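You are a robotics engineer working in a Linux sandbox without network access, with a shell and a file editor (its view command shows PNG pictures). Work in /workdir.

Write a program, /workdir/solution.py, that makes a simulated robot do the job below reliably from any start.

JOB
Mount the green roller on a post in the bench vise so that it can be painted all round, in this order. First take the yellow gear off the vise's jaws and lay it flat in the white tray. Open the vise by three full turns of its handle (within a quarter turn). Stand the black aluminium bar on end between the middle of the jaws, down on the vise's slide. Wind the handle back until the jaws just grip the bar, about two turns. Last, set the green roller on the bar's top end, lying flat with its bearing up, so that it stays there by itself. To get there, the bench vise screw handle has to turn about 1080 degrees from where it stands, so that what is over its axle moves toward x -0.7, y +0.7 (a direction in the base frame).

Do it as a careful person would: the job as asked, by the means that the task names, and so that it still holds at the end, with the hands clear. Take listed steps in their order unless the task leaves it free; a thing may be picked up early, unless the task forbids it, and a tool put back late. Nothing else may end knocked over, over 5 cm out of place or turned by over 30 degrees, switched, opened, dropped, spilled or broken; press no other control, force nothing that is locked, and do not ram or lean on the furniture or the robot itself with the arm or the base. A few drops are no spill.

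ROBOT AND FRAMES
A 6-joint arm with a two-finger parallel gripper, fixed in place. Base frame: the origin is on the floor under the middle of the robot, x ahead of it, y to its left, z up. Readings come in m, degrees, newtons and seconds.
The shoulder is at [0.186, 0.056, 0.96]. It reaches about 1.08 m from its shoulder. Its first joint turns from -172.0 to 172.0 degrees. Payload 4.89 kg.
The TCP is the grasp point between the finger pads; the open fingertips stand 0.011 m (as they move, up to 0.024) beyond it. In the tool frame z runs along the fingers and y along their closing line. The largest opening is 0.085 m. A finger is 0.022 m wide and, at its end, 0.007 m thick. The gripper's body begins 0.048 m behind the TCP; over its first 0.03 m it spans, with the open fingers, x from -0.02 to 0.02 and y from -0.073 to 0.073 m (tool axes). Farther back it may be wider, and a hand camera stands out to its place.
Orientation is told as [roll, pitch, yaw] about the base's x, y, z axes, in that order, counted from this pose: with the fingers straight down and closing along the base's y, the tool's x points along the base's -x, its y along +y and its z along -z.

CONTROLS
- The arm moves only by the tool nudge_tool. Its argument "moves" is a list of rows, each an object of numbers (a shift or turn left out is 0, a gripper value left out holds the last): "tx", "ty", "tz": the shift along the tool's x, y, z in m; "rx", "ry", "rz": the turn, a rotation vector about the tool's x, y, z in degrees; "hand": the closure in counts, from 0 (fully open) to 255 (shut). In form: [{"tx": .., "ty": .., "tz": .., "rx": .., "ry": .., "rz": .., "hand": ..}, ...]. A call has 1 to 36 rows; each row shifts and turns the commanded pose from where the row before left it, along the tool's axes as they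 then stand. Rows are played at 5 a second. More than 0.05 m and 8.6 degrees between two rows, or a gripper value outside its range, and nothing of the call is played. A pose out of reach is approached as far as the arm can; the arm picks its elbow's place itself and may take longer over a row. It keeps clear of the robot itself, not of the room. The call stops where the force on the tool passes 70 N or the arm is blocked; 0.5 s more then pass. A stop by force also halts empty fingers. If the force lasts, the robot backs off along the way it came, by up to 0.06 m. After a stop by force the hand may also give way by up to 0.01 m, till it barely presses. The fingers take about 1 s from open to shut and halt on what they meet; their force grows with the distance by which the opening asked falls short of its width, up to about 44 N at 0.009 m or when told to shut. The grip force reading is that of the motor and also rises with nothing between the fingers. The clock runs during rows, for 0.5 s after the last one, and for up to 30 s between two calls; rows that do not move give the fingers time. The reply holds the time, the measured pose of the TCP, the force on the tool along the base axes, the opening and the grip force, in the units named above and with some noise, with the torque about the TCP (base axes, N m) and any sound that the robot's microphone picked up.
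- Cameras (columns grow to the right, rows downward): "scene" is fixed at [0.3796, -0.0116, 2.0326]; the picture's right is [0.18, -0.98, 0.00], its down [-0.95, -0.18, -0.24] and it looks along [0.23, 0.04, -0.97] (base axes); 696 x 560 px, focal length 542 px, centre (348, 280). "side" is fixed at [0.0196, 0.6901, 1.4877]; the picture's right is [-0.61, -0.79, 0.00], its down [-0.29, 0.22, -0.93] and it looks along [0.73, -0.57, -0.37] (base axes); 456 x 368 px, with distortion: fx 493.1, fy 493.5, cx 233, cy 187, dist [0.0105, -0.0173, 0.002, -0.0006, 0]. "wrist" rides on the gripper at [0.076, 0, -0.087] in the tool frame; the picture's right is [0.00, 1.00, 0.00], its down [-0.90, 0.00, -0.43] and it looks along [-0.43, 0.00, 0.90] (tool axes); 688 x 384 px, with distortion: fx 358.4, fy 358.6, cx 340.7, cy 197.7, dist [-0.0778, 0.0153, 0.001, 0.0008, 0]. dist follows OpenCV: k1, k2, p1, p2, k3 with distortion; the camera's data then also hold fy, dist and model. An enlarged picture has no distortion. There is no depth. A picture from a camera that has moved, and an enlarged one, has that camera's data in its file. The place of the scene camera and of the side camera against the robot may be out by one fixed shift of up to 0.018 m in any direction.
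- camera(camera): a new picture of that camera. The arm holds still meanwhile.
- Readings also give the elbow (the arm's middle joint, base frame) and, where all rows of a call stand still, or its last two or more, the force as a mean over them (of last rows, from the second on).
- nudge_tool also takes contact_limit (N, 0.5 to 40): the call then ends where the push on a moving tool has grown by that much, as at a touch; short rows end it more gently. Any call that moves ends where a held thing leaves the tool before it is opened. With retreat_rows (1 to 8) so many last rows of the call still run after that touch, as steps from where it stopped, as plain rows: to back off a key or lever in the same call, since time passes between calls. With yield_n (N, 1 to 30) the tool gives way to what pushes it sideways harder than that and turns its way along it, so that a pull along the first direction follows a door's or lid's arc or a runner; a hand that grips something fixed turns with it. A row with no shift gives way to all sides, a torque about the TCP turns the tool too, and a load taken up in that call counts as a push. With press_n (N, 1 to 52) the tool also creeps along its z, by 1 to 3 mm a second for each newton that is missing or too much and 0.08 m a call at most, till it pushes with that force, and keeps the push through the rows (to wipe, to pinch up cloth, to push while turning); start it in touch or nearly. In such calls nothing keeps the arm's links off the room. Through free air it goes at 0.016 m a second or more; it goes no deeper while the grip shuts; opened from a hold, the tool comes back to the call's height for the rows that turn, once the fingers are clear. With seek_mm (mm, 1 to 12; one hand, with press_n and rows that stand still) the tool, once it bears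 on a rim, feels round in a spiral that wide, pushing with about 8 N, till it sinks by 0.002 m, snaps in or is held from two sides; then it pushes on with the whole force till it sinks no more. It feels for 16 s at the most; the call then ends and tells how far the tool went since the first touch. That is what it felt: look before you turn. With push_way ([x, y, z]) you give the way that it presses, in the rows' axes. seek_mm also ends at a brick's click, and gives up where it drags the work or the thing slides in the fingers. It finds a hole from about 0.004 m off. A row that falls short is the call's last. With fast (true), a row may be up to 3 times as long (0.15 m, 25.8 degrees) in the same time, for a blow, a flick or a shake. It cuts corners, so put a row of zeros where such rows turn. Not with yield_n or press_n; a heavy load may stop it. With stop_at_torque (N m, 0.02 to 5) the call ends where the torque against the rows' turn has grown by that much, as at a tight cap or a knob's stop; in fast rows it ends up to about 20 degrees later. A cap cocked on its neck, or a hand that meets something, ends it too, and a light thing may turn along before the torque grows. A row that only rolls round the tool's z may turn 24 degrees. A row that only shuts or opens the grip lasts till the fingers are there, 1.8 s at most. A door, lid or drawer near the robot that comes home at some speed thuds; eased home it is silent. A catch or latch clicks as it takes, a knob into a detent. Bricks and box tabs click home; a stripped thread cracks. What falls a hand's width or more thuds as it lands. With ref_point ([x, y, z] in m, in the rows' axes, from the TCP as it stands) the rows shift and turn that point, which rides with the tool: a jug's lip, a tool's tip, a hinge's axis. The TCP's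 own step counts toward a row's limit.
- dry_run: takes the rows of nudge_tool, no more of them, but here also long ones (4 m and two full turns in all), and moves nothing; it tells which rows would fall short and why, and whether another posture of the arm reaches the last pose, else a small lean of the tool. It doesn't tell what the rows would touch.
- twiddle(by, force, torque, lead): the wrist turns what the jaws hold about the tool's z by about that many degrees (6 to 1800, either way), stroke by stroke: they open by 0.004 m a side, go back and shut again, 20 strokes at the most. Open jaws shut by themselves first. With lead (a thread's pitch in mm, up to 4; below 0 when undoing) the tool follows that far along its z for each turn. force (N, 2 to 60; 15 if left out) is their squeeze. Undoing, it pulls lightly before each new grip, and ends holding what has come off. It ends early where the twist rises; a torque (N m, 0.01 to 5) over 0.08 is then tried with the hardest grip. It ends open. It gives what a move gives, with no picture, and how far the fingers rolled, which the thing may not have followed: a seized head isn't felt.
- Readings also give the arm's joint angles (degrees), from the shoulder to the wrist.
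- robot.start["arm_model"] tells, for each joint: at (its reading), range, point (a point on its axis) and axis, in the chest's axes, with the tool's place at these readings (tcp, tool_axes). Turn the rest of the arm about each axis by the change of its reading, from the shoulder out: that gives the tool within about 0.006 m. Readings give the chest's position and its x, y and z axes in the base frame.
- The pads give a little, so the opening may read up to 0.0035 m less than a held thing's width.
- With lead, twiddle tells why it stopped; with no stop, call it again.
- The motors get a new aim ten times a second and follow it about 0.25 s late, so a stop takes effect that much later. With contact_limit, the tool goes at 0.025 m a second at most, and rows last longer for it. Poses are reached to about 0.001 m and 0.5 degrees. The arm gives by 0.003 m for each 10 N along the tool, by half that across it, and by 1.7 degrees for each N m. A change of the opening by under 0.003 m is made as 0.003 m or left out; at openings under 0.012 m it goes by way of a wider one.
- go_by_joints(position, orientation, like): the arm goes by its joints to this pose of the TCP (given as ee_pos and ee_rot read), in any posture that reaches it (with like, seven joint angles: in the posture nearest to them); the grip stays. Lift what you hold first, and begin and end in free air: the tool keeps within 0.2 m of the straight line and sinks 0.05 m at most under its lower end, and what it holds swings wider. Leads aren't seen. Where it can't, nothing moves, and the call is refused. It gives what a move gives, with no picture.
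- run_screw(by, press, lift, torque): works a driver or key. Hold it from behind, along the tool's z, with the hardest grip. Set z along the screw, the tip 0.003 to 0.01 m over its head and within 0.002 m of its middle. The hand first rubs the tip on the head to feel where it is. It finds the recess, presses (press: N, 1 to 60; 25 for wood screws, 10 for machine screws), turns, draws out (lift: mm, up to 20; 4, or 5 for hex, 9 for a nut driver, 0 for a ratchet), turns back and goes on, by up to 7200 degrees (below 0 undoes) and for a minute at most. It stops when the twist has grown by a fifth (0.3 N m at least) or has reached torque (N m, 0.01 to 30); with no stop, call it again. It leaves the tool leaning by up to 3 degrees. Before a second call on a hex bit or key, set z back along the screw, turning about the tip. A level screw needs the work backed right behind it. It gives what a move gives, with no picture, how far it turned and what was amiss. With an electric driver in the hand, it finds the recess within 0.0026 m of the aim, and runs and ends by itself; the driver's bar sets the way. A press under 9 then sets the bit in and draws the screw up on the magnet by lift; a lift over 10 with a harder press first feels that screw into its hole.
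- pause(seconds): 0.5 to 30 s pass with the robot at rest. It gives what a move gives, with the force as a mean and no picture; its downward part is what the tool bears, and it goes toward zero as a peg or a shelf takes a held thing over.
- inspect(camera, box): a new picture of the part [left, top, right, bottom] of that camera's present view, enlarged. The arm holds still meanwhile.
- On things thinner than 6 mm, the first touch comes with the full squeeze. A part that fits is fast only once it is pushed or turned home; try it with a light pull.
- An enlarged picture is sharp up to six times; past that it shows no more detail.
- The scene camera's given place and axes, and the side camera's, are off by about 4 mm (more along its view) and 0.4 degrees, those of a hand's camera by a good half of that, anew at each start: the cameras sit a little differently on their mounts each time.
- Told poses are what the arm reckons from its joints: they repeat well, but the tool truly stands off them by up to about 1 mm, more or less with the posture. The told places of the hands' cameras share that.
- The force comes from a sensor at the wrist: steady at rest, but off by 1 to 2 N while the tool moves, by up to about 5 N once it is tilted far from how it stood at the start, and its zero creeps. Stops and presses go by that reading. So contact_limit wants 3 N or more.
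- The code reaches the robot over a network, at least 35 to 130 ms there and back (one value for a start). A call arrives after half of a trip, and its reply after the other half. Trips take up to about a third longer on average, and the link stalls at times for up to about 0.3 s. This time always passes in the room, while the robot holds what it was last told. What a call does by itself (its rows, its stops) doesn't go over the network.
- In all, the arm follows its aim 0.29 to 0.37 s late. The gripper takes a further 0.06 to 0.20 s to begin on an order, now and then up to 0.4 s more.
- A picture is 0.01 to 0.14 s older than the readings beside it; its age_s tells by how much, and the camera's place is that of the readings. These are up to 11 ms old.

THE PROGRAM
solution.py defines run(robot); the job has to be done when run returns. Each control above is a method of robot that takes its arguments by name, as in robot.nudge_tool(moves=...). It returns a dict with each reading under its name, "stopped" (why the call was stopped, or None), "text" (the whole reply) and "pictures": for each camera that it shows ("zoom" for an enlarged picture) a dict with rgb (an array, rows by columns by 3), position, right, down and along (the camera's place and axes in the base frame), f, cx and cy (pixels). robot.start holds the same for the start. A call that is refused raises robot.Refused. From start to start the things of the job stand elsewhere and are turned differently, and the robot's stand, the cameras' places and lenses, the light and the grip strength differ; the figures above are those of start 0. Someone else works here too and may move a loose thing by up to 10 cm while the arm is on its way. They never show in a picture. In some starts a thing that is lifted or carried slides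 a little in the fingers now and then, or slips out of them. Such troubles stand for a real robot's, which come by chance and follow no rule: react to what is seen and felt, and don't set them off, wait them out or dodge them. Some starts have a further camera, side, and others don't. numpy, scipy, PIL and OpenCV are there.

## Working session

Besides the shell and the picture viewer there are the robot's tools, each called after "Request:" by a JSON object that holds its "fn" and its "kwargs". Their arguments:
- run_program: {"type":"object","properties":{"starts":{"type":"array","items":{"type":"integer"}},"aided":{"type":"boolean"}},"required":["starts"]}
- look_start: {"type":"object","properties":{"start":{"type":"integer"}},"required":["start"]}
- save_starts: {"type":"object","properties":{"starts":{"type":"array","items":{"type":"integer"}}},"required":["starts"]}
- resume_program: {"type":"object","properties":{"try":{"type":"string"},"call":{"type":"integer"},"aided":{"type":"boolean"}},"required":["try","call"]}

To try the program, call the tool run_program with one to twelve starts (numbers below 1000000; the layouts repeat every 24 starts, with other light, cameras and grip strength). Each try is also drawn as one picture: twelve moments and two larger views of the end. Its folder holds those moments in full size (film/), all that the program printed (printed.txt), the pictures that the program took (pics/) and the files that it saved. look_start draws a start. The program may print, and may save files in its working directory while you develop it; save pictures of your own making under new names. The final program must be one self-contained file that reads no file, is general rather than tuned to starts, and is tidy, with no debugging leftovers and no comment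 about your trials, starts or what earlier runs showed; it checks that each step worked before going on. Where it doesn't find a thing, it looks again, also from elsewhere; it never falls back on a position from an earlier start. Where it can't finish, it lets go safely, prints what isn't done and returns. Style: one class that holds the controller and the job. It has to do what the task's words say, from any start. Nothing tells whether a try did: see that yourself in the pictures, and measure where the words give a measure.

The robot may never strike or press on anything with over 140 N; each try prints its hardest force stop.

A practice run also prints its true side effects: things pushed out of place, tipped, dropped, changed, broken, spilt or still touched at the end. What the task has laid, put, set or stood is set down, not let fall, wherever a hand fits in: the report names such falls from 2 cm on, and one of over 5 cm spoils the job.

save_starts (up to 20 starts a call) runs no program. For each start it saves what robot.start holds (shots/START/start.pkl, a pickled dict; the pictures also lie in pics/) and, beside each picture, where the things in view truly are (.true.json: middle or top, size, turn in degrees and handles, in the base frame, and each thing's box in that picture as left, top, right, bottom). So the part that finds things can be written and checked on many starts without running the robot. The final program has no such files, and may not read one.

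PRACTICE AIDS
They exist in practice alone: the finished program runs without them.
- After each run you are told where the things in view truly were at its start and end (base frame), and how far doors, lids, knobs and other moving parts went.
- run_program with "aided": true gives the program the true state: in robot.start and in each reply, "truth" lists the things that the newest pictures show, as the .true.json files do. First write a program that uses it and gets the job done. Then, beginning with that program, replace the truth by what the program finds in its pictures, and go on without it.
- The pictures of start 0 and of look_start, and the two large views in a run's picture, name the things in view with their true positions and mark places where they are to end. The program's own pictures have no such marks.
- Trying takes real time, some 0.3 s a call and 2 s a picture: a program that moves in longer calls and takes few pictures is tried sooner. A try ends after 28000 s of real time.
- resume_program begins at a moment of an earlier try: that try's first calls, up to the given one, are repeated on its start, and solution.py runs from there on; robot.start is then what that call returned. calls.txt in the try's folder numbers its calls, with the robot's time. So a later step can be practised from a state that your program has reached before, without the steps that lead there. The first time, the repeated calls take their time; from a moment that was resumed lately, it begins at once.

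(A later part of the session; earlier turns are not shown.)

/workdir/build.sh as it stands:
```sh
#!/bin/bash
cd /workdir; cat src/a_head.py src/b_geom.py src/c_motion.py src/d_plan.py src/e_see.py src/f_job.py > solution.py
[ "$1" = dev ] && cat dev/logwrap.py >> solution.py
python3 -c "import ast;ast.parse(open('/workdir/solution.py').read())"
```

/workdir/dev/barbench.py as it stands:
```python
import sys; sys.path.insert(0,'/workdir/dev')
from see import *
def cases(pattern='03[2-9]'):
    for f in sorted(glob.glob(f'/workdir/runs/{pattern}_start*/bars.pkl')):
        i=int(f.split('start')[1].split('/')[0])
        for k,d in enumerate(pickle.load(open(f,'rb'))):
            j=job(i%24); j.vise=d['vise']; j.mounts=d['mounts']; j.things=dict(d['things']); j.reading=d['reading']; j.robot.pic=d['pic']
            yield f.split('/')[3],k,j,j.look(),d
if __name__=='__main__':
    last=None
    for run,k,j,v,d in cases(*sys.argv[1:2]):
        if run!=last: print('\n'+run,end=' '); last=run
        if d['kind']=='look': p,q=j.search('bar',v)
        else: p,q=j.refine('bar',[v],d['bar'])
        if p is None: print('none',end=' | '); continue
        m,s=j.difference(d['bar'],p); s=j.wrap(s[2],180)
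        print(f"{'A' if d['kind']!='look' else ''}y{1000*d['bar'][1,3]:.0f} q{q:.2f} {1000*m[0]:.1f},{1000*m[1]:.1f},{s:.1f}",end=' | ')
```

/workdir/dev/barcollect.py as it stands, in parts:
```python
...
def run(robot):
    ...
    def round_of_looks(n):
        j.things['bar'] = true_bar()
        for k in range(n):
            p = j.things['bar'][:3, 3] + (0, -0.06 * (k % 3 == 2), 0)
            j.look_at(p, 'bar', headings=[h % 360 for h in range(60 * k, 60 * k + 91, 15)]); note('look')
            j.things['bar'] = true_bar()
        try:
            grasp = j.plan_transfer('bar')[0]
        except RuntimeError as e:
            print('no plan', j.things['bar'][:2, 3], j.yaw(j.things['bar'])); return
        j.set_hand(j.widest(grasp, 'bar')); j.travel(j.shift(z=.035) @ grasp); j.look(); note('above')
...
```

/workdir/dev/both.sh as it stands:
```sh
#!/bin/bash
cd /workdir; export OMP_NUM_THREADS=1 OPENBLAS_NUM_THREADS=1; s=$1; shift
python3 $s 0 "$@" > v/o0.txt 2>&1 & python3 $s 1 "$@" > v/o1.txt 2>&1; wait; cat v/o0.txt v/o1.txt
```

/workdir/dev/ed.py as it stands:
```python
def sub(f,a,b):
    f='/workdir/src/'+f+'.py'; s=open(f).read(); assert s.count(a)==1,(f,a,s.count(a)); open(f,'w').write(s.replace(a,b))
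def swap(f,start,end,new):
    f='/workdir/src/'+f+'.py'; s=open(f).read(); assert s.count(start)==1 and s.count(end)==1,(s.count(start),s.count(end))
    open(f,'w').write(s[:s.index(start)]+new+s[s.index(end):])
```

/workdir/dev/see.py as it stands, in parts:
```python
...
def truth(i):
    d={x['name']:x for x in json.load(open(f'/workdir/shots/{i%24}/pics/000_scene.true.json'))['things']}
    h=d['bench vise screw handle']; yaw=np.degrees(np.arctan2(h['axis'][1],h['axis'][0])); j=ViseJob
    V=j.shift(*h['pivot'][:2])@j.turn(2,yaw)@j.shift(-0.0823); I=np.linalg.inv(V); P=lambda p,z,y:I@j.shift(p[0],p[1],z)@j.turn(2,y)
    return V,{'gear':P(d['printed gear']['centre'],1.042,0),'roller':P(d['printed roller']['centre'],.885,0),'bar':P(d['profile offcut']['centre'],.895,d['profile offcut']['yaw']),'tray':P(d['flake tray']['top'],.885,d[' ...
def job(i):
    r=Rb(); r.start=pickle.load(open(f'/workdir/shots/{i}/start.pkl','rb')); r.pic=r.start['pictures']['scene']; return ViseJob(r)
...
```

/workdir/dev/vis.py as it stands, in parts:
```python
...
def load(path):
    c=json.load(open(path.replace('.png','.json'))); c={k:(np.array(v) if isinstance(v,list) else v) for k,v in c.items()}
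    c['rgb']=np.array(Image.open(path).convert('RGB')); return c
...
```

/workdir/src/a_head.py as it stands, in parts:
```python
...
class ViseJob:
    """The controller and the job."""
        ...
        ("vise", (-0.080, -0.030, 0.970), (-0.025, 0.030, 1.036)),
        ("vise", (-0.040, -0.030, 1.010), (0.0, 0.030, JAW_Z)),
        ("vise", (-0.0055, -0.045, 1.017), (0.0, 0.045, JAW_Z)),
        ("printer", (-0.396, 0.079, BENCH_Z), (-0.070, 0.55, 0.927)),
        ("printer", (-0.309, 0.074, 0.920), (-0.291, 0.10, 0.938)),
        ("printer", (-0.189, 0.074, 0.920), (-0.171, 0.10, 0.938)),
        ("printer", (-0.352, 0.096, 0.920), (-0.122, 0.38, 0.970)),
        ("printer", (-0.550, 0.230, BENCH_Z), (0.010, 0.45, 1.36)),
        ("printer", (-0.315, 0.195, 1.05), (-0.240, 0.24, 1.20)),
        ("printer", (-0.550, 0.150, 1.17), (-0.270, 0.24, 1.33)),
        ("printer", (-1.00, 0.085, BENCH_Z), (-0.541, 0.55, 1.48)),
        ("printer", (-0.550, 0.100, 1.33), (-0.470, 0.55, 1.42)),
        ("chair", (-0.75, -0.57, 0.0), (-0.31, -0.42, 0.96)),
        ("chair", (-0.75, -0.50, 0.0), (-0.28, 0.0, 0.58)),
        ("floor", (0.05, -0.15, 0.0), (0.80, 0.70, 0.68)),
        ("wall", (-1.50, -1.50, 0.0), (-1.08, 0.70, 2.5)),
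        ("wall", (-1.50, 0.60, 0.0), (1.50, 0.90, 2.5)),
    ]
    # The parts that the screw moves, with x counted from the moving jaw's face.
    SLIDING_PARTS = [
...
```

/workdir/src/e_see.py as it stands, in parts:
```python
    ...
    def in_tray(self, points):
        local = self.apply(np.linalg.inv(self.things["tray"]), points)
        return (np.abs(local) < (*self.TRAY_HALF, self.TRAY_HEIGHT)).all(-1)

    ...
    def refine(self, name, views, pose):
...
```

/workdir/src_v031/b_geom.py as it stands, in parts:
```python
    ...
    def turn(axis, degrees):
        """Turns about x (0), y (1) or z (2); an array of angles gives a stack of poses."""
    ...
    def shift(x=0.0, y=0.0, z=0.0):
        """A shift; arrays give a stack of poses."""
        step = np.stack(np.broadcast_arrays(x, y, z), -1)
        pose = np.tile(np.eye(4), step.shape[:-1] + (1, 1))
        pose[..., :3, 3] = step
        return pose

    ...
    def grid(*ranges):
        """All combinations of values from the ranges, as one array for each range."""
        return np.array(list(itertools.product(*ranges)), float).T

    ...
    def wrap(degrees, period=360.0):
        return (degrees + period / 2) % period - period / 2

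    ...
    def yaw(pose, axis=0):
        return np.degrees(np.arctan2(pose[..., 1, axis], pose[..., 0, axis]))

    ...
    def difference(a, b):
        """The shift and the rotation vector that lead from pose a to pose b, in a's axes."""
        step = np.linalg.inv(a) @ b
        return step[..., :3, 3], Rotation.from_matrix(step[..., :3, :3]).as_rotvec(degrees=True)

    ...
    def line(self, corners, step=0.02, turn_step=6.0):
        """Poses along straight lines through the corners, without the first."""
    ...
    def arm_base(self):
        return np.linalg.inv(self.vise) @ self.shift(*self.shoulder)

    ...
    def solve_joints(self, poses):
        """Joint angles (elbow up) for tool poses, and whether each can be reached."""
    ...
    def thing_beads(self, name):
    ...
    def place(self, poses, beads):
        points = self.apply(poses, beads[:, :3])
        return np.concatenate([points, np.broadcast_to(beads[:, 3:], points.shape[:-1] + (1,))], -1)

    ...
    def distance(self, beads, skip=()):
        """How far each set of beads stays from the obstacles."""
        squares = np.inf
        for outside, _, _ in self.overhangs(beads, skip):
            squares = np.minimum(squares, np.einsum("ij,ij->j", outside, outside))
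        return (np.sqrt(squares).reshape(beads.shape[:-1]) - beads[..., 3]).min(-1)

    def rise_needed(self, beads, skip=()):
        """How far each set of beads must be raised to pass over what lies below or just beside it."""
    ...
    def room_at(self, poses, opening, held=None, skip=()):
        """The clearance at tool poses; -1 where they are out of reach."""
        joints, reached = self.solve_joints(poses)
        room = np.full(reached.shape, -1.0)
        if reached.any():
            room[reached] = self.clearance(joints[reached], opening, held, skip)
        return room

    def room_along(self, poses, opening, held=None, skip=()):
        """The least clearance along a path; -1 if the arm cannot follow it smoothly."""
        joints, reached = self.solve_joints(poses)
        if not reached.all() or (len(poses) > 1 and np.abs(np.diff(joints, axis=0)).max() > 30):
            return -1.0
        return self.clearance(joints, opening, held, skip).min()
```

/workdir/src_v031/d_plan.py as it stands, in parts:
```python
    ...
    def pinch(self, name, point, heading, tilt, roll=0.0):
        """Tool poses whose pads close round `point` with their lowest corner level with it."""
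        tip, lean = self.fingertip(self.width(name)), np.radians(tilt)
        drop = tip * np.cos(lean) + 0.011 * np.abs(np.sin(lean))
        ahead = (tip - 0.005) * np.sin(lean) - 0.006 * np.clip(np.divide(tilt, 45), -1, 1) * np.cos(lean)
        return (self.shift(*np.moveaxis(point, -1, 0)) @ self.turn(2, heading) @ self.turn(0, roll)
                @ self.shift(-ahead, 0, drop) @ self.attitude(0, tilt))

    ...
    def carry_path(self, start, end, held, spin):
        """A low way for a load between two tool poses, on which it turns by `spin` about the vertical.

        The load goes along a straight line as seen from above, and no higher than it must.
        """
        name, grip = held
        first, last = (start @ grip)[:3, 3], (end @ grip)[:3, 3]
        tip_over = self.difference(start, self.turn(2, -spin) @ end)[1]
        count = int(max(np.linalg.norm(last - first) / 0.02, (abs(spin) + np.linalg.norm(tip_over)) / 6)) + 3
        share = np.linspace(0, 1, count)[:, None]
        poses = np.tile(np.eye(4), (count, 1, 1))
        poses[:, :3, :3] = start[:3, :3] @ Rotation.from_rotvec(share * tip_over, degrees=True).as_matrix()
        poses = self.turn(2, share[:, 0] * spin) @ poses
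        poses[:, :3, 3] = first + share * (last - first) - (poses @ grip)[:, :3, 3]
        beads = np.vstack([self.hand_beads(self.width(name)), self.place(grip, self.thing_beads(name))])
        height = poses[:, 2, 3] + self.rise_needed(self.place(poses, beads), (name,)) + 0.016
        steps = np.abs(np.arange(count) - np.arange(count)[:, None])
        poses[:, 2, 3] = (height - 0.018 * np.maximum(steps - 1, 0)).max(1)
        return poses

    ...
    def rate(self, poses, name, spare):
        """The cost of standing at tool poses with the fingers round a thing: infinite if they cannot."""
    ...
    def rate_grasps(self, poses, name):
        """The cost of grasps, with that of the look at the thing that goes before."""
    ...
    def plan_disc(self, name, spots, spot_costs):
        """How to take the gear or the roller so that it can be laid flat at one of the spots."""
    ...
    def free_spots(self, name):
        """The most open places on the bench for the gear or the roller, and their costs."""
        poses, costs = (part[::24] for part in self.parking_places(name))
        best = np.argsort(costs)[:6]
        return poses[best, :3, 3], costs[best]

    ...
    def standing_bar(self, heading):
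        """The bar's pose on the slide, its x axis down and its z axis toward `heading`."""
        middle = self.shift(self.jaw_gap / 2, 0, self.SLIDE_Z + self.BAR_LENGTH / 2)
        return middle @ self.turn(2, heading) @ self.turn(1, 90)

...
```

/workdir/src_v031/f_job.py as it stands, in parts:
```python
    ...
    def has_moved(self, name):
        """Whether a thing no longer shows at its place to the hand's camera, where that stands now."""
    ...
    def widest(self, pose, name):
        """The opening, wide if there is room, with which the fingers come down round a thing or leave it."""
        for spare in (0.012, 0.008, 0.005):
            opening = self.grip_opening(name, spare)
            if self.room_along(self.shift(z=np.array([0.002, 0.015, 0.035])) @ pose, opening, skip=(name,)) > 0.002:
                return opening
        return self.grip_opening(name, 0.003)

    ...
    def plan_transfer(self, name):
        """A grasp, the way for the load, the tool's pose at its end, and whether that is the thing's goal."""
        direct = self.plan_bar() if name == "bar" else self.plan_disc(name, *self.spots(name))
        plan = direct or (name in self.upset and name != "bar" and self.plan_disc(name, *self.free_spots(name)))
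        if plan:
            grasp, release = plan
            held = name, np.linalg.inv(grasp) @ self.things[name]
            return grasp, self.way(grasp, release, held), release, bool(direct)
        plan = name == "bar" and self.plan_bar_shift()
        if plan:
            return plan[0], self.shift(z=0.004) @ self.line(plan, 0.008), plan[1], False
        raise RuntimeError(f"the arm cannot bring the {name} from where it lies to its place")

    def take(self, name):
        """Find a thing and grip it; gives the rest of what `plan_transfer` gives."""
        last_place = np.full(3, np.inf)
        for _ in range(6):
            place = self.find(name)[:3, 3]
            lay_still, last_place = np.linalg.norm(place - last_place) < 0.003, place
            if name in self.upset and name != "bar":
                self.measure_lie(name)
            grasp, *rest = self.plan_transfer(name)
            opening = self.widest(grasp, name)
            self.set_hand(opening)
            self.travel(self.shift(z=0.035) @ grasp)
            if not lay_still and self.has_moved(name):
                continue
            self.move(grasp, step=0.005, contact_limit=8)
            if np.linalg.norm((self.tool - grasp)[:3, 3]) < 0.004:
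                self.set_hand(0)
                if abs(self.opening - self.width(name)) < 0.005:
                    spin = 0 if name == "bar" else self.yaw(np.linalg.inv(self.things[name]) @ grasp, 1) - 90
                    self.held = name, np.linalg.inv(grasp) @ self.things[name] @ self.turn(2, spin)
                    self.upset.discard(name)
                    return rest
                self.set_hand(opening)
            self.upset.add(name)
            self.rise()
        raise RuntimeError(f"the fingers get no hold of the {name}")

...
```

```bash
cd /workdir && cat > dev/t.py <<'E'
import sys; sys.path.insert(0,'/workdir/dev')
from barbench import *
last={}
for run,k,j,v,d in cases('034'):
    last[run]=(j,d)
    if d['kind']=='above':
        j.handle_angle=1080; res=[]
        true=j.refine('bar',[v],d['bar']); j.look=lambda:v
        j.things['bar']=d['things']['bar']; same=j.has_moved('bar')
        for dx,dy in ((.012,0),(-.012,0),(.03,0),(-.03,0),(.07,0),(-.07,0),(0,.01),(0,-.01),(0,.02),(0,-.02),(0,.04),(0,-.04),(.04,.04),(-.04,-.04)):
            j.things['bar']=d['bar']@j.shift(dx,dy); res.append('.' if j.has_moved('bar') else f'MISS({dx},{dy})')
        m,s=j.difference(d['bar'],true[0])
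        print(run,k,(1000*d['bar'][:2,3]).round(),f'q{true[1]:.2f}',(1000*m[:2]).round(1),round(s[2],1),'FALSE-ALARM' if same else 'still',''.join(res))
for run in ('034_start106','034_start128'):
    j,d=last[run]; j.things['bar']=d['bar']; j.handle_angle=1080; g=j.plan_transfer('bar')[0]; o=j.widest(g,'bar'); P=(j.shift(z=.035)@g)[None]
    a=j.room_at(P,o,skip=('bar',)); j.handle_angle=0; print(run,'room as the harness told it',a,'with the vise as it stood',j.room_at(P,o,skip=('bar',)))
E
python3 dev/t.py
```

```text
034_start1 1 [-263.   17.] q0.60 [-3.1 -0.9] -0.5 still ..............
034_start1 3 [-205.   52.] q0.81 [-1.4 -0.7] -0.1 still ..............
034_start1 5 [-260.   55.] q0.57 [-5.9  0.3] 0.1 FALSE-ALARM ..............
034_start1 7 [-330.   52.] q0.76 [-0.8 -1.2] 0.2 still ..............
034_start1 9 [-200.   45.] q0.54 [-1.8 -1.4] 0.1 still ..............
034_start1 11 [-299.   18.] q0.38 [-0.7 -0.2] 0.4 still ..............
034_start1 13 [-220.  -29.] q0.80 [-1.  -1.4] 0.5 still ..............
034_start106 1 [-309.  -13.] q0.00 [2.5 2.4] 21.4 FALSE-ALARM ..............
034_start106 3 [-207.   51.] q0.77 [ 0.4 -0.6] -0.1 still ..............
034_start106 5 [-260.   55.] q0.83 [-0.7 -0.6] 0.2 still ..............
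034_start106 7 [-330.   51.] q0.87 [-0.2 -0.4] -0.5 still ..............
034_start113 1 [-303.   29.] q0.41 [-0.2  0.6] -0.9 FALSE-ALARM ..............
034_start113 3 [-208.   53.] q0.66 [1.  0.5] -0.8 still ..............
034_start113 5 [-260.   55.] q0.67 [1.1 1.1] -0.8 still ..............
034_start113 7 [-326.   53.] q0.70 [1.2 1.8] -0.3 still ..............
034_start113 9 [-203.   45.] q0.36 [-0.   1.8] -1.3 still ..............
034_start113 11 [-203.   44.] q0.53 [-0.2  2.2] -1.0 still ..............
034_start128 1 [-248.   52.] q0.73 [-1.9 -0.7] 0.6 still ..............
034_start128 3 [-204.   52.] q0.80 [-0.5  0. ] -0.4 still ..............
034_start128 5 [-260.   54.] q0.79 [-0.8 -0.5] 0.2 still ..............
034_start128 7 [-330.   51.] q0.78 [-1.1  0.6] 0.1 still ..............
034_start128 9 [-200.   44.] q0.42 [-0.2  0.2] -0.1 still ..............
034_start106 room as the harness told it [0.0061] with the vise as it stood [-0.0028]
034_start128 room as the harness told it [0.0065] with the vise as it stood [-0.002]
```

```bash
cd /workdir && python3 - <<'E'
import sys; sys.path.insert(0,'dev')
from ed import *
sub('f_job','''        """A grasp, the way for the load, the tool's pose at its end, and whether that is the thing's goal."""''',
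'''        """A grasp, the way for the load, the tool's pose at its end and whether that is the thing's goal; or None."""''')
sub('f_job','''        if plan:
            return plan[0], self.shift(z=0.004) @ self.line(plan, 0.008), plan[1], False
        raise RuntimeError(f"the arm cannot bring the {name} from where it lies to its place")
''','''        if plan:
            return plan[0], self.shift(z=0.004) @ self.line(plan, 0.008), plan[1], False
        return None
''')
sub('f_job','''            grasp, *rest = self.plan_transfer(name)
''','''            plan = self.plan_transfer(name)
            if not plan and lay_still:
                raise RuntimeError(f"the arm cannot bring the {name} from where it lies to its place")
            if not plan:
                continue
            grasp, *rest = plan
''')
E
sed -i "s/grasp = j.plan_transfer('bar')\[0\]/grasp = (j.plan_transfer('bar') or [])[0]/; s/except RuntimeError as e:/except IndexError as e:/" dev/barcollect.py
cat > dev/moves.py <<'E'
import re,glob,sys
sys.path.insert(0,'/workdir/dev')
from see import *
for f in sorted(glob.glob('/workdir/runs/*/log.txt')):
    run=f.split('/')[3]; i=int(run.split('start')[1]); L=open(f).read()
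    if 'DROP' in L or int(run[:3])<16: continue
    th=truth(i)[1]
    for name in ('bar','roller','tray'):
        part=L.split(f'take {name} ->')[0] if name!='tray' else L
        ms=re.findall(rf'find {name} -> P\[\s*(\S+)\s+(\S+)\s+\S+\s*\] y(\S+)',part)
        if not ms: continue
        p=np.array(ms[-1],float); d=p[:2]-1000*th[name][:2,3]
        if np.linalg.norm(d)>20: print(run,name,p[:2].round(),'d',np.linalg.norm(d).round(),'dyaw',round(float(ViseJob.wrap(p[2]-ViseJob.yaw(th[name]),180))) if name!='roller' else '',end=' | ')
E
python3 dev/moves.py
```

```text
016_start1 bar [-328.    7.] d 66.0 dyaw 0 | 016_start3 roller [-408.  -17.] d 82.0 dyaw  | 016_start4 bar [-333.    4.] d 57.0 dyaw -4 | 018_start18 bar [-177.   24.] d 78.0 dyaw 0 | 018_start22 roller [-430.  -21.] d 62.0 dyaw  | 027_start102 bar [-345.   14.] d 53.0 dyaw 1 | 027_start99 bar [-229.   15.] d 59.0 dyaw 0 | 028_start108 bar [-326.   16.] d 78.0 dyaw -1 | 029_start106 bar [-325.   -7.] d 77.0 dyaw 1 | 029_start112 bar [-192.   -3.] d 71.0 dyaw -5 | 029_start98 roller [-542.   45.] d 68.0 dyaw  | 030_start114 bar [-310.   -1.] d 64.0 dyaw -1 | 030_start121 bar [-324.   19.] d 60.0 dyaw -1 | 030_start123 bar [-243.  -20.] d 55.0 dyaw 0 | 030_start125 bar [-450.   61.] d 68.0 dyaw 0 | 031_start123 roller [-400.  -12.] d 89.0 dyaw  | 031_start127 bar [-292.   21.] d 83.0 dyaw 4 | 031_start129 bar [-359.  -25.] d 76.0 dyaw -5 | 
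```

```bash
cd /workdir && cat > dev/mc.py <<'E'
import sys; sys.path.insert(0,'/workdir/dev')
from see import *
part=int(sys.argv[1]); name=sys.argv[2]; N=int(sys.argv[3]); rng=np.random.default_rng(part); tot=bad=0
for i in range(part,24,2):
    if i==19: continue
    j=job(i); T,th=truth(i); j.vise=T; fails=[]
    for n in range(N):
        j.things=dict(th); j.things['gear']=th['tray']@j.shift(z=.004); j.handle_angle=1080; j.post=None
        if name=='roller': j.handle_angle=330; j.things['bar']=j.standing_bar(90); j.post=np.array([.01,0,1.085])
        if name=='tray': j.handle_angle=0; j.things['gear']=th['gear']
        for _ in range(500):
            a=rng.uniform(0,2*np.pi); r=rng.uniform(.05,.1); p=j.shift(r*np.cos(a),r*np.sin(a))@th[name]@j.turn(2,rng.uniform(-5,5))
            if name=='tray': b=j.place(p,np.c_[j.grid(np.linspace(-.06,.06,9),np.linspace(-.05,.05,9),[.02]).T,np.full(81,.005)])
            else: b=j.place(p,j.thing_beads(name))
            if j.distance(b,(name,'bench','gear'))>.004 and b[:,1].min()>-.055 and p[1,3]>-.035: break
        else: continue
        j.things[name]=p; tot+=1
        if not j.plan_transfer('gear' if name=='tray' else name): bad+=1; fails.append((*(1000*p[:2,3]).round().tolist(),round(float(j.yaw(p)))))
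    if fails: print(i,fails,flush=True)
print(name,bad,'of',tot)
E
time dev/both.sh dev/mc.py bar 20; time dev/both.sh dev/mc.py roller 12
```

```text
bar 0 of 240
17 [(-246.0, 58.0, 179), (-200.0, 60.0, 178)]
bar 2 of 220
0 [(-445.0, 88.0, 135), (-509.0, 73.0, 130), (-581.0, 13.0, 139), (-481.0, 99.0, 131), (-457.0, 97.0, 134)]
2 [(-428.0, 84.0, 94)]
4 [(-506.0, 82.0, 136)]
6 [(-455.0, 82.0, 132), (-447.0, 95.0, 138)]
8 [(-453.0, 92.0, 91), (-581.0, 14.0, 86)]
10 [(-477.0, 92.0, 46), (-453.0, 96.0, 42), (-576.0, 24.0, 47), (-450.0, 75.0, 50), (-476.0, 89.0, 47)]
12 [(-454.0, 98.0, -178), (-461.0, 83.0, -177), (-577.0, 2.0, 177), (-503.0, 90.0, -179)]
14 [(-508.0, 63.0, 137), (-496.0, 98.0, 133), (-580.0, 21.0, 135)]
16 [(-501.0, 101.0, 175), (-515.0, 68.0, 180)]
18 [(-484.0, 91.0, 180), (-456.0, 97.0, 177), (-576.0, 24.0, -180), (-450.0, 86.0, 178)]
20 [(-485.0, 94.0, -177), (-483.0, 68.0, 179), (-456.0, 72.0, -175), (-488.0, 96.0, -179)]
22 [(-449.0, 85.0, 175), (-578.0, -11.0, 177), (-512.0, 100.0, -179), (-501.0, 89.0, -180)]
roller 37 of 144
1 [(-584.0, -2.0, 176), (-501.0, 78.0, -175)]
3 [(-469.0, 85.0, 93), (-484.0, 93.0, 87)]
5 [(-576.0, 2.0, 178), (-512.0, 70.0, -176), (-457.0, 100.0, -177), (-585.0, 9.0, 178), (-508.0, 92.0, 178)]
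7 [(-500.0, 58.0, 92), (-472.0, 74.0, 90), (-500.0, 81.0, 91)]
9 [(-498.0, 83.0, 138), (-494.0, 69.0, 138), (-467.0, 92.0, 133)]
11 [(-468.0, 70.0, 135), (-463.0, 75.0, 134), (-509.0, 100.0, 140), (-473.0, 70.0, 135), (-492.0, 74.0, 135)]
13 [(-439.0, 88.0, 132), (-510.0, 100.0, 133), (-498.0, 86.0, 138), (-466.0, 80.0, 138)]
15 [(-446.0, 87.0, 88), (-583.0, 3.0, 87), (-473.0, 71.0, 89), (-505.0, 83.0, 93)]
17 [(-471.0, 83.0, -180), (-472.0, 78.0, 176), (-576.0, -2.0, -175), (-439.0, 83.0, -177), (-484.0, 70.0, -175), (-475.0, 93.0, -178), (-507.0, 71.0, 177)]
21 [(-454.0, 95.0, -175), (-432.0, 87.0, -176), (-427.0, 84.0, 178), (-496.0, 103.0, 179), (-469.0, 74.0, -178)]
23 [(-488.0, 69.0, -178), (-462.0, 83.0, 178)]
roller 42 of 132
real	1m18.635s
user	2m20.743s
sys	0m0.570s

real	1m11.765s
user	2m16.534s
sys	0m0.120s
```

```bash
cd /workdir && cat > dev/t.py <<'E'
import sys; sys.path.insert(0,'/workdir/dev')
from see import *
for i,x,y in ((0,-509,73),(0,-445,88),(14,-508,63),(7,-500,58),(17,-484,70),(20,-456,72),(21,-427,84),(12,-454,98)):
    j=job(i); T,th=truth(i); j.vise=T; j.things=dict(th); j.things['gear']=th['tray']@j.shift(z=.004)
    j.handle_angle=330; j.things['bar']=j.standing_bar(90); j.post=np.array([.01,0,1.085]); j.things['roller']=j.shift(x/1000,y/1000,.885)
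    H=np.arange(0,360,7.5); lift=np.array([0,0,.002]); out=[]
    for tilt in (-46,-35,-20,0,20,35,46,61):
        g=j.things['roller']@j.pinch('roller',lift,H,tilt); r=j.pinch('roller',j.post+lift,H,tilt)
        out.append(f"{tilt}:{j.solve_joints(g)[1].sum()}/{np.isfinite(j.rate(g,'roller',.003)).sum()}/{np.isfinite(j.rate_grasps(g,'roller')).sum()}/{np.isfinite(j.rate(r,'roller',.004)).sum()}")
    print(i,x,y,*out,'aside',j.plan_disc('roller',*j.free_spots('roller')) is not None)
E
python3 dev/t.py
```

```text
0 -509 73 -46:16/0/0/41 -35:14/5/5/45 -20:0/0/0/45 0:0/0/0/45 20:0/0/0/46 35:12/5/5/46 46:13/0/0/41 61:13/0/0/34 aside False
0 -445 88 -46:20/5/5/41 -35:19/4/4/45 -20:16/6/6/45 0:0/0/0/45 20:14/7/6/46 35:17/4/4/46 46:17/5/5/41 61:16/4/4/34 aside False
14 -508 63 -46:18/0/0/42 -35:16/5/5/45 -20:11/5/5/45 0:0/0/0/45 20:9/0/0/45 35:13/6/5/45 46:15/0/0/40 61:14/0/0/34 aside False
7 -500 58 -46:17/0/0/43 -35:16/3/3/44 -20:9/2/2/45 0:0/0/0/46 20:6/0/0/46 35:13/5/4/46 46:14/0/0/41 61:15/0/0/31 aside False
17 -484 70 -46:10/5/5/27 -35:4/0/0/28 -20:0/0/0/31 0:0/0/0/45 20:0/0/0/29 35:2/0/0/26 46:7/2/2/24 61:8/2/2/23 aside False
20 -456 72 -46:18/5/5/41 -35:17/8/6/44 -20:11/8/8/45 0:0/0/0/46 20:9/7/6/46 35:15/8/8/46 46:15/5/5/41 61:15/3/3/33 aside False
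21 -427 84 -46:21/0/0/42 -35:20/0/0/44 -20:18/0/0/45 0:0/0/0/46 20:16/0/0/46 35:18/0/0/46 46:18/0/0/40 61:17/1/0/31 aside False
12 -454 98 -46:24/5/5/43 -35:24/7/5/45 -20:25/15/13/45 0:46/0/0/45 20:23/15/10/45 35:22/7/7/45 46:21/5/5/40 61:19/4/4/30 aside False
```

```bash
cd /workdir && cat > dev/t.py <<'E'
import sys; sys.path.insert(0,'/workdir/dev')
from see import *
for i,x,y in ((0,-509,73),(0,-445,88),(14,-508,63),(7,-500,58),(17,-484,70),(20,-456,72),(21,-427,84),(12,-454,98)):
    j=job(i); T,th=truth(i); j.vise=T; j.things=dict(th); j.things['gear']=th['tray']@j.shift(z=.004)
    j.handle_angle=330; j.things['bar']=j.standing_bar(90); j.post=np.array([.01,0,1.085]); j.things['roller']=j.shift(x/1000,y/1000,.885)
    H=np.arange(0,360,7.5); lift=np.array([0,0,.002]); out=[]
    for tilt in (-35,20,35,46):
        g=j.things['roller']@j.pinch('roller',lift,H,tilt); c=j.rate_grasps(g,'roller')
        if np.isinf(c.min()): continue
        g=g[c.argmin()]; held='roller',np.linalg.inv(g)@j.things['roller']
        e=j.shift(-.45-x/1000,-y/1000)@g; p=j.carry_path(g,e,held,0); rise=j.line([p[0],j.shift(z=.004)@g],.008)
        out.append(f"t{tilt} h{H[c.argmin()]:.0f} up{1000*(p[:,2,3]-g[2,3]).max():.0f} path{1000*j.room_along(p,.05,held):.0f} rise{1000*j.room_along(rise,.05,held,tuple(j.things)):.0f} low{1000*j.room_along(j.shift(z=.004)@j.line([g,e],.008),.05,held):.0f}|")
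    print(i,x,y,*out,(1000*j.free_spots('roller')[0][:3,:2]).round().tolist())
E
python3 dev/t.py
```

```text
0 -509 73 t-35 h345 up551 path-1000 rise-1000 low4| t35 h165 up551 path-1000 rise-1000 low4| [[-430.0, -10.0], [-400.0, -10.0], [-280.0, -10.0]]
0 -445 88 t-35 h270 up551 path-1000 rise-1000 low4| t20 h158 up551 path-1000 rise-1000 low4| t35 h90 up551 path-1000 rise-1000 low4| t46 h90 up551 path-1000 rise-1000 low4| [[-430.0, -10.0], [-400.0, -10.0], [-280.0, -10.0]]
14 -508 63 t-35 h345 up548 path-1000 rise-1000 low4| t35 h172 up548 path-1000 rise-1000 low4| [[-430.0, -10.0], [-400.0, -10.0], [-280.0, -10.0]]
7 -500 58 t-35 h352 up541 path-1000 rise-1000 low4| t35 h180 up541 path-1000 rise-1000 low4| [[-430.0, -10.0], [-400.0, -10.0], [-280.0, -10.0]]
17 -484 70 t46 h105 up551 path-1000 rise-1000 low4| [[-430.0, -10.0], [-400.0, -10.0], [-280.0, -10.0]]
20 -456 72 t-35 h278 up551 path-1000 rise-1000 low4| t20 h165 up551 path-1000 rise-1000 low4| t35 h98 up551 path-1000 rise-1000 low4| t46 h98 up551 path-1000 rise-1000 low4| [[-460.0, -10.0], [-430.0, -10.0], [-460.0, 10.0]]
21 -427 84 [[-430.0, -10.0], [-400.0, -10.0], [-280.0, -10.0]]
12 -454 98 t-35 h262 up551 path-1000 rise-1000 low4| t20 h158 up551 path-1000 rise-1000 low4| t35 h82 up551 path-1000 rise-1000 low4| t46 h75 up551 path-1000 rise-1000 low4| [[-430.0, -10.0], [-400.0, -10.0], [-280.0, -10.0]]
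```

```bash
cd /workdir && python3 - <<'E'
import sys; sys.path.insert(0,'dev')
from ed import *
sub('a_head','("printer", (-0.315, 0.195, 1.05)','("overhead", (-0.315, 0.195, 1.05)')
sub('a_head','("printer", (-0.550, 0.150, 1.17)','("overhead", (-0.550, 0.150, 1.17)')
sub('a_head','("printer", (-0.550, 0.100, 1.33)','("overhead", (-0.550, 0.100, 1.33)')
sub('d_plan','self.rise_needed(self.place(poses, beads), (name,))','self.rise_needed(self.place(poses, beads), (name, "overhead"))')
s=open('dev/mc.py').read()
s=s.replace("and p[1,3]>-.035:","and p[1,3]>-.035 and (name=='tray' or not j.in_tray(p[None,:3,3])[0]):")
open('dev/mc.py','w').write(s)
E
time dev/both.sh dev/mc.py roller 20; time dev/both.sh dev/mc.py tray 10
```

```text
0 [(-428.0, 84.0, 139)]
12 [(-512.0, 100.0, -179)]
14 [(-510.0, 92.0, 133)]
20 [(-507.0, 93.0, 177), (-511.0, 88.0, -178)]
roller 5 of 240
7 [(-510.0, 100.0, 88)]
11 [(-520.0, 62.0, 138)]
17 [(-495.0, 99.0, -176)]
roller 3 of 220
0 [(-701.0, 18.0, -176), (-683.0, 11.0, -177), (-705.0, 17.0, -177), (-660.0, 2.0, -175), (-696.0, 21.0, -179), (-701.0, 19.0, 176), (-677.0, 1.0, 175), (-667.0, -1.0, -177), (-679.0, 1.0, 178), (-669.0, 19.0, 177)]
8 [(-674.0, 17.0, 179), (-691.0, 6.0, -180), (-663.0, 17.0, -176), (-687.0, 4.0, 175), (-673.0, 10.0, -179), (-678.0, 22.0, -179), (-658.0, 0.0, -176), (-689.0, 10.0, -177), (-674.0, 14.0, 178), (-667.0, 15.0, 176)]
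10 [(-673.0, 1.0, -175), (-697.0, 8.0, 179), (-661.0, 3.0, -178), (-670.0, 1.0, -180), (-673.0, 23.0, 179), (-679.0, 19.0, -178), (-696.0, -3.0, -179), (-676.0, 23.0, 178), (-660.0, 13.0, 176), (-670.0, 23.0, -178)]
14 [(-672.0, 21.0, 177), (-672.0, 23.0, 179), (-689.0, 10.0, -178), (-688.0, 3.0, -179), (-693.0, 13.0, 178), (-686.0, 15.0, -179), (-692.0, 23.0, 179), (-679.0, 16.0, 178)]
16 [(-747.0, 16.0, -8), (-773.0, 1.0, -2), (-743.0, 7.0, -7), (-731.0, 14.0, -4), (-763.0, 13.0, -6)]
18 [(-674.0, 8.0, -178), (-664.0, 3.0, 176), (-670.0, 13.0, -180), (-658.0, 17.0, -176), (-657.0, 21.0, 176), (-670.0, 9.0, 175), (-665.0, 17.0, -175), (-661.0, 10.0, 178), (-700.0, -1.0, -177), (-677.0, -2.0, 178)]
20 [(-682.0, 3.0, 178), (-671.0, 16.0, 177), (-693.0, 14.0, 177), (-707.0, 8.0, 176), (-687.0, 21.0, 176), (-687.0, 7.0, 175), (-698.0, 3.0, 172), (-693.0, 17.0, 171), (-709.0, 8.0, 168), (-715.0, 9.0, 174)]
22 [(-670.0, 19.0, -180), (-667.0, 8.0, -175), (-668.0, 0.0, 177), (-692.0, 8.0, -175), (-675.0, 22.0, 179), (-676.0, 15.0, -178), (-658.0, 10.0, -180), (-664.0, 19.0, -177), (-672.0, 2.0, -177), (-665.0, 9.0, -178)]
tray 73 of 110
1 [(-704.0, 3.0, 176), (-662.0, 4.0, -179), (-682.0, 5.0, -177), (-667.0, 14.0, 176), (-696.0, 7.0, 178), (-705.0, 14.0, 178), (-678.0, 10.0, -179), (-680.0, -0.0, -180), (-688.0, 22.0, 179), (-680.0, 17.0, -176)]
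3 [(-685.0, 7.0, 172), (-703.0, 18.0, 175), (-699.0, 10.0, 175), (-704.0, 12.0, 169), (-693.0, 14.0, 169), (-716.0, 10.0, 169), (-698.0, 10.0, 170), (-703.0, 15.0, 168), (-695.0, 3.0, 176), (-704.0, 5.0, 174)]
5 [(-679.0, 17.0, 176), (-685.0, 4.0, -179), (-686.0, 11.0, -180), (-660.0, 20.0, -179), (-674.0, 4.0, -178), (-704.0, 19.0, 176), (-679.0, 10.0, 177), (-668.0, 19.0, -177), (-663.0, 3.0, 175), (-662.0, -4.0, 179)]
7 [(-698.0, 12.0, -12), (-677.0, 12.0, -8), (-673.0, 10.0, -13), (-699.0, 7.0, -10), (-695.0, 13.0, -10), (-671.0, 8.0, -10)]
13 [(-667.0, 22.0, -177), (-663.0, 19.0, -176), (-678.0, -1.0, 178), (-673.0, 16.0, 176), (-684.0, 0.0, -178), (-695.0, -2.0, 177), (-683.0, 4.0, 176), (-659.0, 17.0, 177), (-680.0, 17.0, 176), (-663.0, 9.0, 179)]
15 [(-683.0, 20.0, 176), (-688.0, -1.0, -180), (-684.0, 3.0, -177), (-687.0, 2.0, 178), (-702.0, 10.0, -175), (-682.0, 2.0, 177), (-666.0, 21.0, -178)]
17 [(-665.0, 6.0, -177), (-672.0, 18.0, -179), (-665.0, 18.0, -177), (-670.0, 5.0, 177), (-684.0, 2.0, -177), (-689.0, 8.0, -179), (-664.0, 12.0, 177), (-676.0, 17.0, -177), (-663.0, 16.0, -178), (-683.0, -1.0, 177)]
23 [(-692.0, 16.0, -176), (-666.0, 23.0, -179), (-699.0, 2.0, -177), (-658.0, 3.0, 176), (-681.0, 14.0, 175), (-665.0, 11.0, -179), (-681.0, 11.0, 176), (-657.0, 20.0, -178), (-680.0, 1.0, -180), (-658.0, 10.0, 177)]
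tray 73 of 100
real	1m23.899s
user	2m35.827s
sys	0m0.082s

real	0m46.312s
user	1m21.695s
sys	0m0.442s
```

```bash
cd /workdir && cat > dev/t.py <<'E'
import sys; sys.path.insert(0,'/workdir/dev')
from see import *
for i in range(24):
    j=job(i); T,th=truth(i); j.vise=T; s=j.arm_base[:3,3]
    print(i,'shoulder',(1000*s).round(),'tray',(1000*th['tray'][:2,3]).round(),'dist %.3f'%np.linalg.norm(th['tray'][:3,3]-s),'roller %.3f'%np.linalg.norm(th['roller'][:3,3]-s),'yaw %.0f'%j.yaw(th['tray']))
for i in (19,43,67):
    d={x['name']:x for x in json.load(open(f'/workdir/shots/{i}/pics/000_scene.true.json'))['things']}; print(i,d['flake tray'],job(i).shoulder)
E
python3 dev/t.py; ls shots/19/pics; ls runs | grep -E "start(19|43|67|115)$"
```

```text
0 shoulder [ 331. -453.  960.] tray [-606.   10.] dist 1.048 roller 0.941 yaw 180
1 shoulder [ 263. -595.  960.] tray [-607.   10.] dist 1.062 roller 0.963 yaw -180
2 shoulder [  23. -585.  960.] tray [-691.    3.] dist 0.928 roller 0.784 yaw -32
3 shoulder [ 323. -485.  960.] tray [-621.   -3.] dist 1.063 roller 0.950 yaw 171
4 shoulder [-169. -753.  960.] tray [-698.    4.] dist 0.925 roller 0.825 yaw 17
5 shoulder [ 313. -495.  960.] tray [-607.   10.] dist 1.052 roller 0.946 yaw -180
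6 shoulder [  81. -602.  960.] tray [-650.    3.] dist 0.952 roller 0.835 yaw -16
7 shoulder [ 273. -535.  960.] tray [-601.    5.] dist 1.030 roller 0.935 yaw -13
8 shoulder [ 323. -485.  960.] tray [-607.   10.] dist 1.056 roller 0.950 yaw 180
9 shoulder [  31. -653.  960.] tray [-630.   16.] dist 0.943 roller 0.840 yaw -1
10 shoulder [ 166. -703.  960.] tray [-607.    9.] dist 1.054 roller 0.966 yaw 180
11 shoulder [  81. -703.  960.] tray [-609.   -1.] dist 0.987 roller 0.911 yaw -88
12 shoulder [ 213. -495.  960.] tray [-607.   10.] dist 0.966 roller 0.864 yaw -180
13 shoulder [ 331. -452.  960.] tray [-606.   10.] dist 1.048 roller 0.940 yaw 180
14 shoulder [ 281. -503.  960.] tray [-606.   10.] dist 1.027 roller 0.924 yaw 180
15 shoulder [ 273. -535.  960.] tray [-607.   10.] dist 1.038 roller 0.936 yaw 180
16 shoulder [ 263. -545.  960.] tray [-675.   -9.] dist 1.083 roller 0.933 yaw -6
17 shoulder [ 163. -745.  960.] tray [-607.   10.] dist 1.081 roller 0.995 yaw -180
18 shoulder [ 313. -495.  960.] tray [-607.   10.] dist 1.052 roller 0.946 yaw -180
19 shoulder [ 213. -795.  960.] tray [-691.    1.] dist 1.207 roller 1.066 yaw -155
20 shoulder [ 363. -445.  960.] tray [-625.   -7.] dist 1.083 roller 0.965 yaw 173
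21 shoulder [ 263. -545.  960.] tray [-597.    2.] dist 1.022 roller 0.933 yaw -103
22 shoulder [ 363. -445.  960.] tray [-607.   10.] dist 1.074 roller 0.965 yaw -180
23 shoulder [ 313. -495.  960.] tray [-607.   10.] dist 1.052 roller 0.946 yaw -180
19 {'name': 'flake tray', 'top': [0.964, -0.796, 0.889], 'size': [0.104, 0.124], 'yaw': -65.0} [0.0601 0.     0.9599]
43 {'name': 'flake tray', 'top': [0.964, -0.796, 0.889], 'size': [0.104, 0.124], 'yaw': -65.0} [0.06   0.0002 0.9599]
67 {'name': 'flake tray', 'top': [0.964, -0.796, 0.889], 'size': [0.104, 0.124], 'yaw': -65.0} [0.06   0.0001 0.9599]
000_scene.json
000_scene.png
000_scene.true.json
000_side.json
000_side.png
000_side.true.json
000_wrist.json
000_wrist.png
000_wrist.true.json
018_start19
021_start19
```

Request:
{"fn": "look_start", "kwargs": {"start": 19}}

```text
time: 0.0
ee_pos: [0.5074, 0.0776, 1.2292]
ee_rot: [0.0, 0.1, -0.1]
contact_force: [0.0, 0.0, 0.0]
moment: [0.0, 0.0, 0.0]
finger_gap: 0.0852
finger_force: 0.1
joint angles: [-7.3, -6.4, 0.0, 83.3, 76.8, 90.1, -7.2]
elbow: [0.0141, 0.013, 1.3821]
chest position: [0.0001, 0.0, 0.9599]
chest axes: [[1.0, 0.0, 0.0], [0.0, 1.0, 0.0], [0.0, 0.0, 1.0]]
pictures: runs/035_start19/pics/000_scene.png, runs/035_start19/pics/000_wrist.png, runs/035_start19/pics/000_side.png
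```

View /workdir/runs/035_start19/pics/000_scene.png

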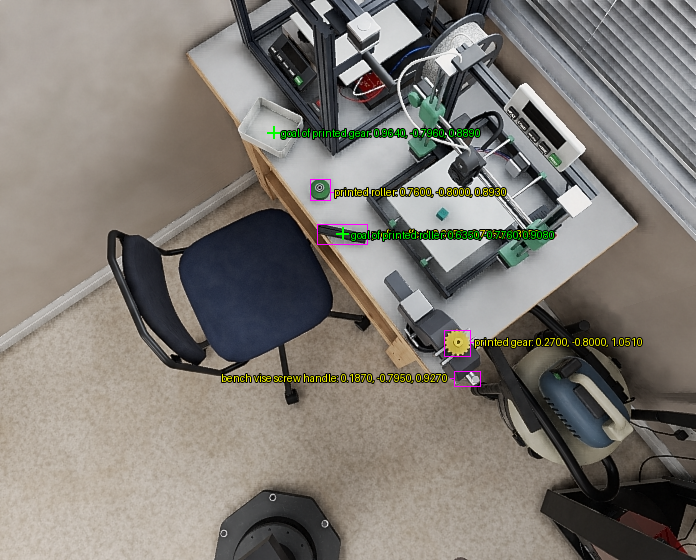

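View /workdir/runs/035_start19/pics/000_side.png

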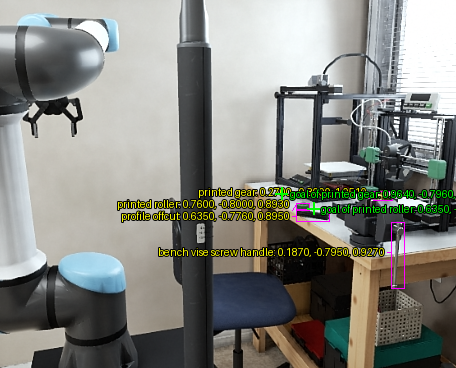

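```bash
cd /workdir && cat runs/021_start19/printed.txt; tail -20 runs/021_start19/log.txt | cut -c1-200; python3 - <<'E'
import pickle
s=pickle.load(open('shots/19/start.pkl','rb')); print(s['arm_model'])
E
```

```text
{'at': [-7.3, -6.39, 0.0, 83.25, 76.81, 90.05, -7.23], 'range': [[-170.0, 170.0], [-95.0, 112.0], [0.0, 0.0], [2.0, 164.0], [-66.0, 273.0], [-170.0, 170.0], [-175.0, 175.0]], 'point': [[0.06, 0.0, 0.0], [0.0775, 0.1369, 0.0], [0.0775, 0.1369, 0.0], [0.0139, 0.013, 0.4224], [0.3926, -0.0355, 0.5115], [0.4087, 0.0904, 0.5115], [0.5078, 0.0776, 0.4114]], 'axis': [[0.0, 0.0, 1.0], [0.1271, 0.9919, 0.0], [0.0, 0.0, 0.0], [0.1271, 0.9919, 0.0], [-0.1271, -0.9919, 0.0], [-0.9919, 0.1271, 0.0009], [-0.001, -0.0008, -1.0]], 'slides': [False, False, False, False, False, False, False], 'tcp': [0.5077, 0.0775, 0.2693], 'tool_axes': [[-1.0, 0.0013, 0.001], [0.0013, 1.0, -0.0008], [-0.001, -0.0008, -1.0]]}cat: runs/021_start19/printed.txt: No such file or directory
tail: cannot open 'runs/021_start19/log.txt' for reading: No such file or directory
```

```bash
cd /workdir && cat > dev/plans.py <<'E'
import sys; sys.path.insert(0,'/workdir/dev')
from see import *
part=int(sys.argv[1])
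for i in range(part,24,2):
    j=job(i); T,th=truth(i); j.vise=T; j.things=dict(th); res=[]
    def tr(name):
        p=j.plan_transfer(name); res.append(f"{name}:{'FAIL' if not p else 'ok' if p[3] else 'aside'}"+(f"(t{np.degrees(np.arccos(-p[0][2,2])):.0f} up{1000*(p[1][:,2,3].max()-max(p[0][2,3],p[2][2,3])):.0f})" if p else ''))
    tr('gear'); j.things['gear']=j.things['tray']@j.shift(z=.004); j.handle_angle=1080; tr('bar')
    j.handle_angle=330; j.things['bar']=j.standing_bar(90); j.post=np.array([.01,0,1.085]); tr('roller')
    print(i,*res,flush=True)
E
dev/both.sh dev/plans.py | sort -n
```

```text
0 gear:ok(t35 up16) bar:ok(t20 up97) roller:ok(t10 up16)
1 gear:ok(t46 up16) bar:aside(t0 up4) roller:ok(t20 up16)
2 gear:ok(t35 up16) bar:ok(t30 up97) roller:ok(t0 up16)
3 gear:ok(t46 up16) bar:ok(t20 up97) roller:ok(t28 up16)
4 gear:ok(t20 up16) bar:ok(t30 up97) roller:ok(t10 up16)
5 gear:ok(t41 up16) bar:ok(t40 up96) roller:ok(t20 up16)
6 gear:ok(t20 up16) bar:ok(t30 up97) roller:ok(t0 up16)
7 gear:ok(t35 up16) bar:ok(t10 up96) roller:ok(t10 up16)
8 gear:ok(t41 up16) bar:aside(t20 up4) roller:ok(t20 up16)
9 gear:ok(t28 up16) bar:aside(t32 up4) roller:ok(t10 up16)
10 gear:ok(t41 up16) bar:aside(t17 up4) roller:ok(t28 up16)
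11 gear:ok(t28 up16) bar:ok(t40 up96) roller:ok(t10 up16)
12 gear:ok(t28 up16) bar:aside(t15 up4) roller:ok(t0 up16)
13 gear:ok(t41 up16) bar:ok(t30 up97) roller:ok(t10 up16)
14 gear:ok(t35 up16) bar:aside(t15 up4) roller:ok(t10 up16)
15 gear:ok(t41 up16) bar:ok(t30 up97) roller:ok(t10 up16)
16 gear:ok(t46 up16) bar:ok(t30 up97) roller:ok(t10 up16)
17 gear:ok(t46 up16) bar:ok(t0 up96) roller:ok(t35 up16)
18 gear:ok(t41 up16) bar:ok(t30 up97) roller:ok(t20 up16)
19 gear:FAIL bar:FAIL roller:ok(t46 up16)
20 gear:ok(t46 up16) bar:ok(t20 up97) roller:ok(t20 up16)
21 gear:ok(t35 up16) bar:ok(t20 up97) roller:ok(t10 up16)
22 gear:ok(t46 up16) bar:ok(t0 up96) roller:ok(t20 up16)
23 gear:ok(t41 up16) bar:ok(t10 up97) roller:ok(t20 up16)
```

```bash
cd /workdir && ./build.sh dev && awk 'length>120' src/*.py
```

```text
(no output)
```

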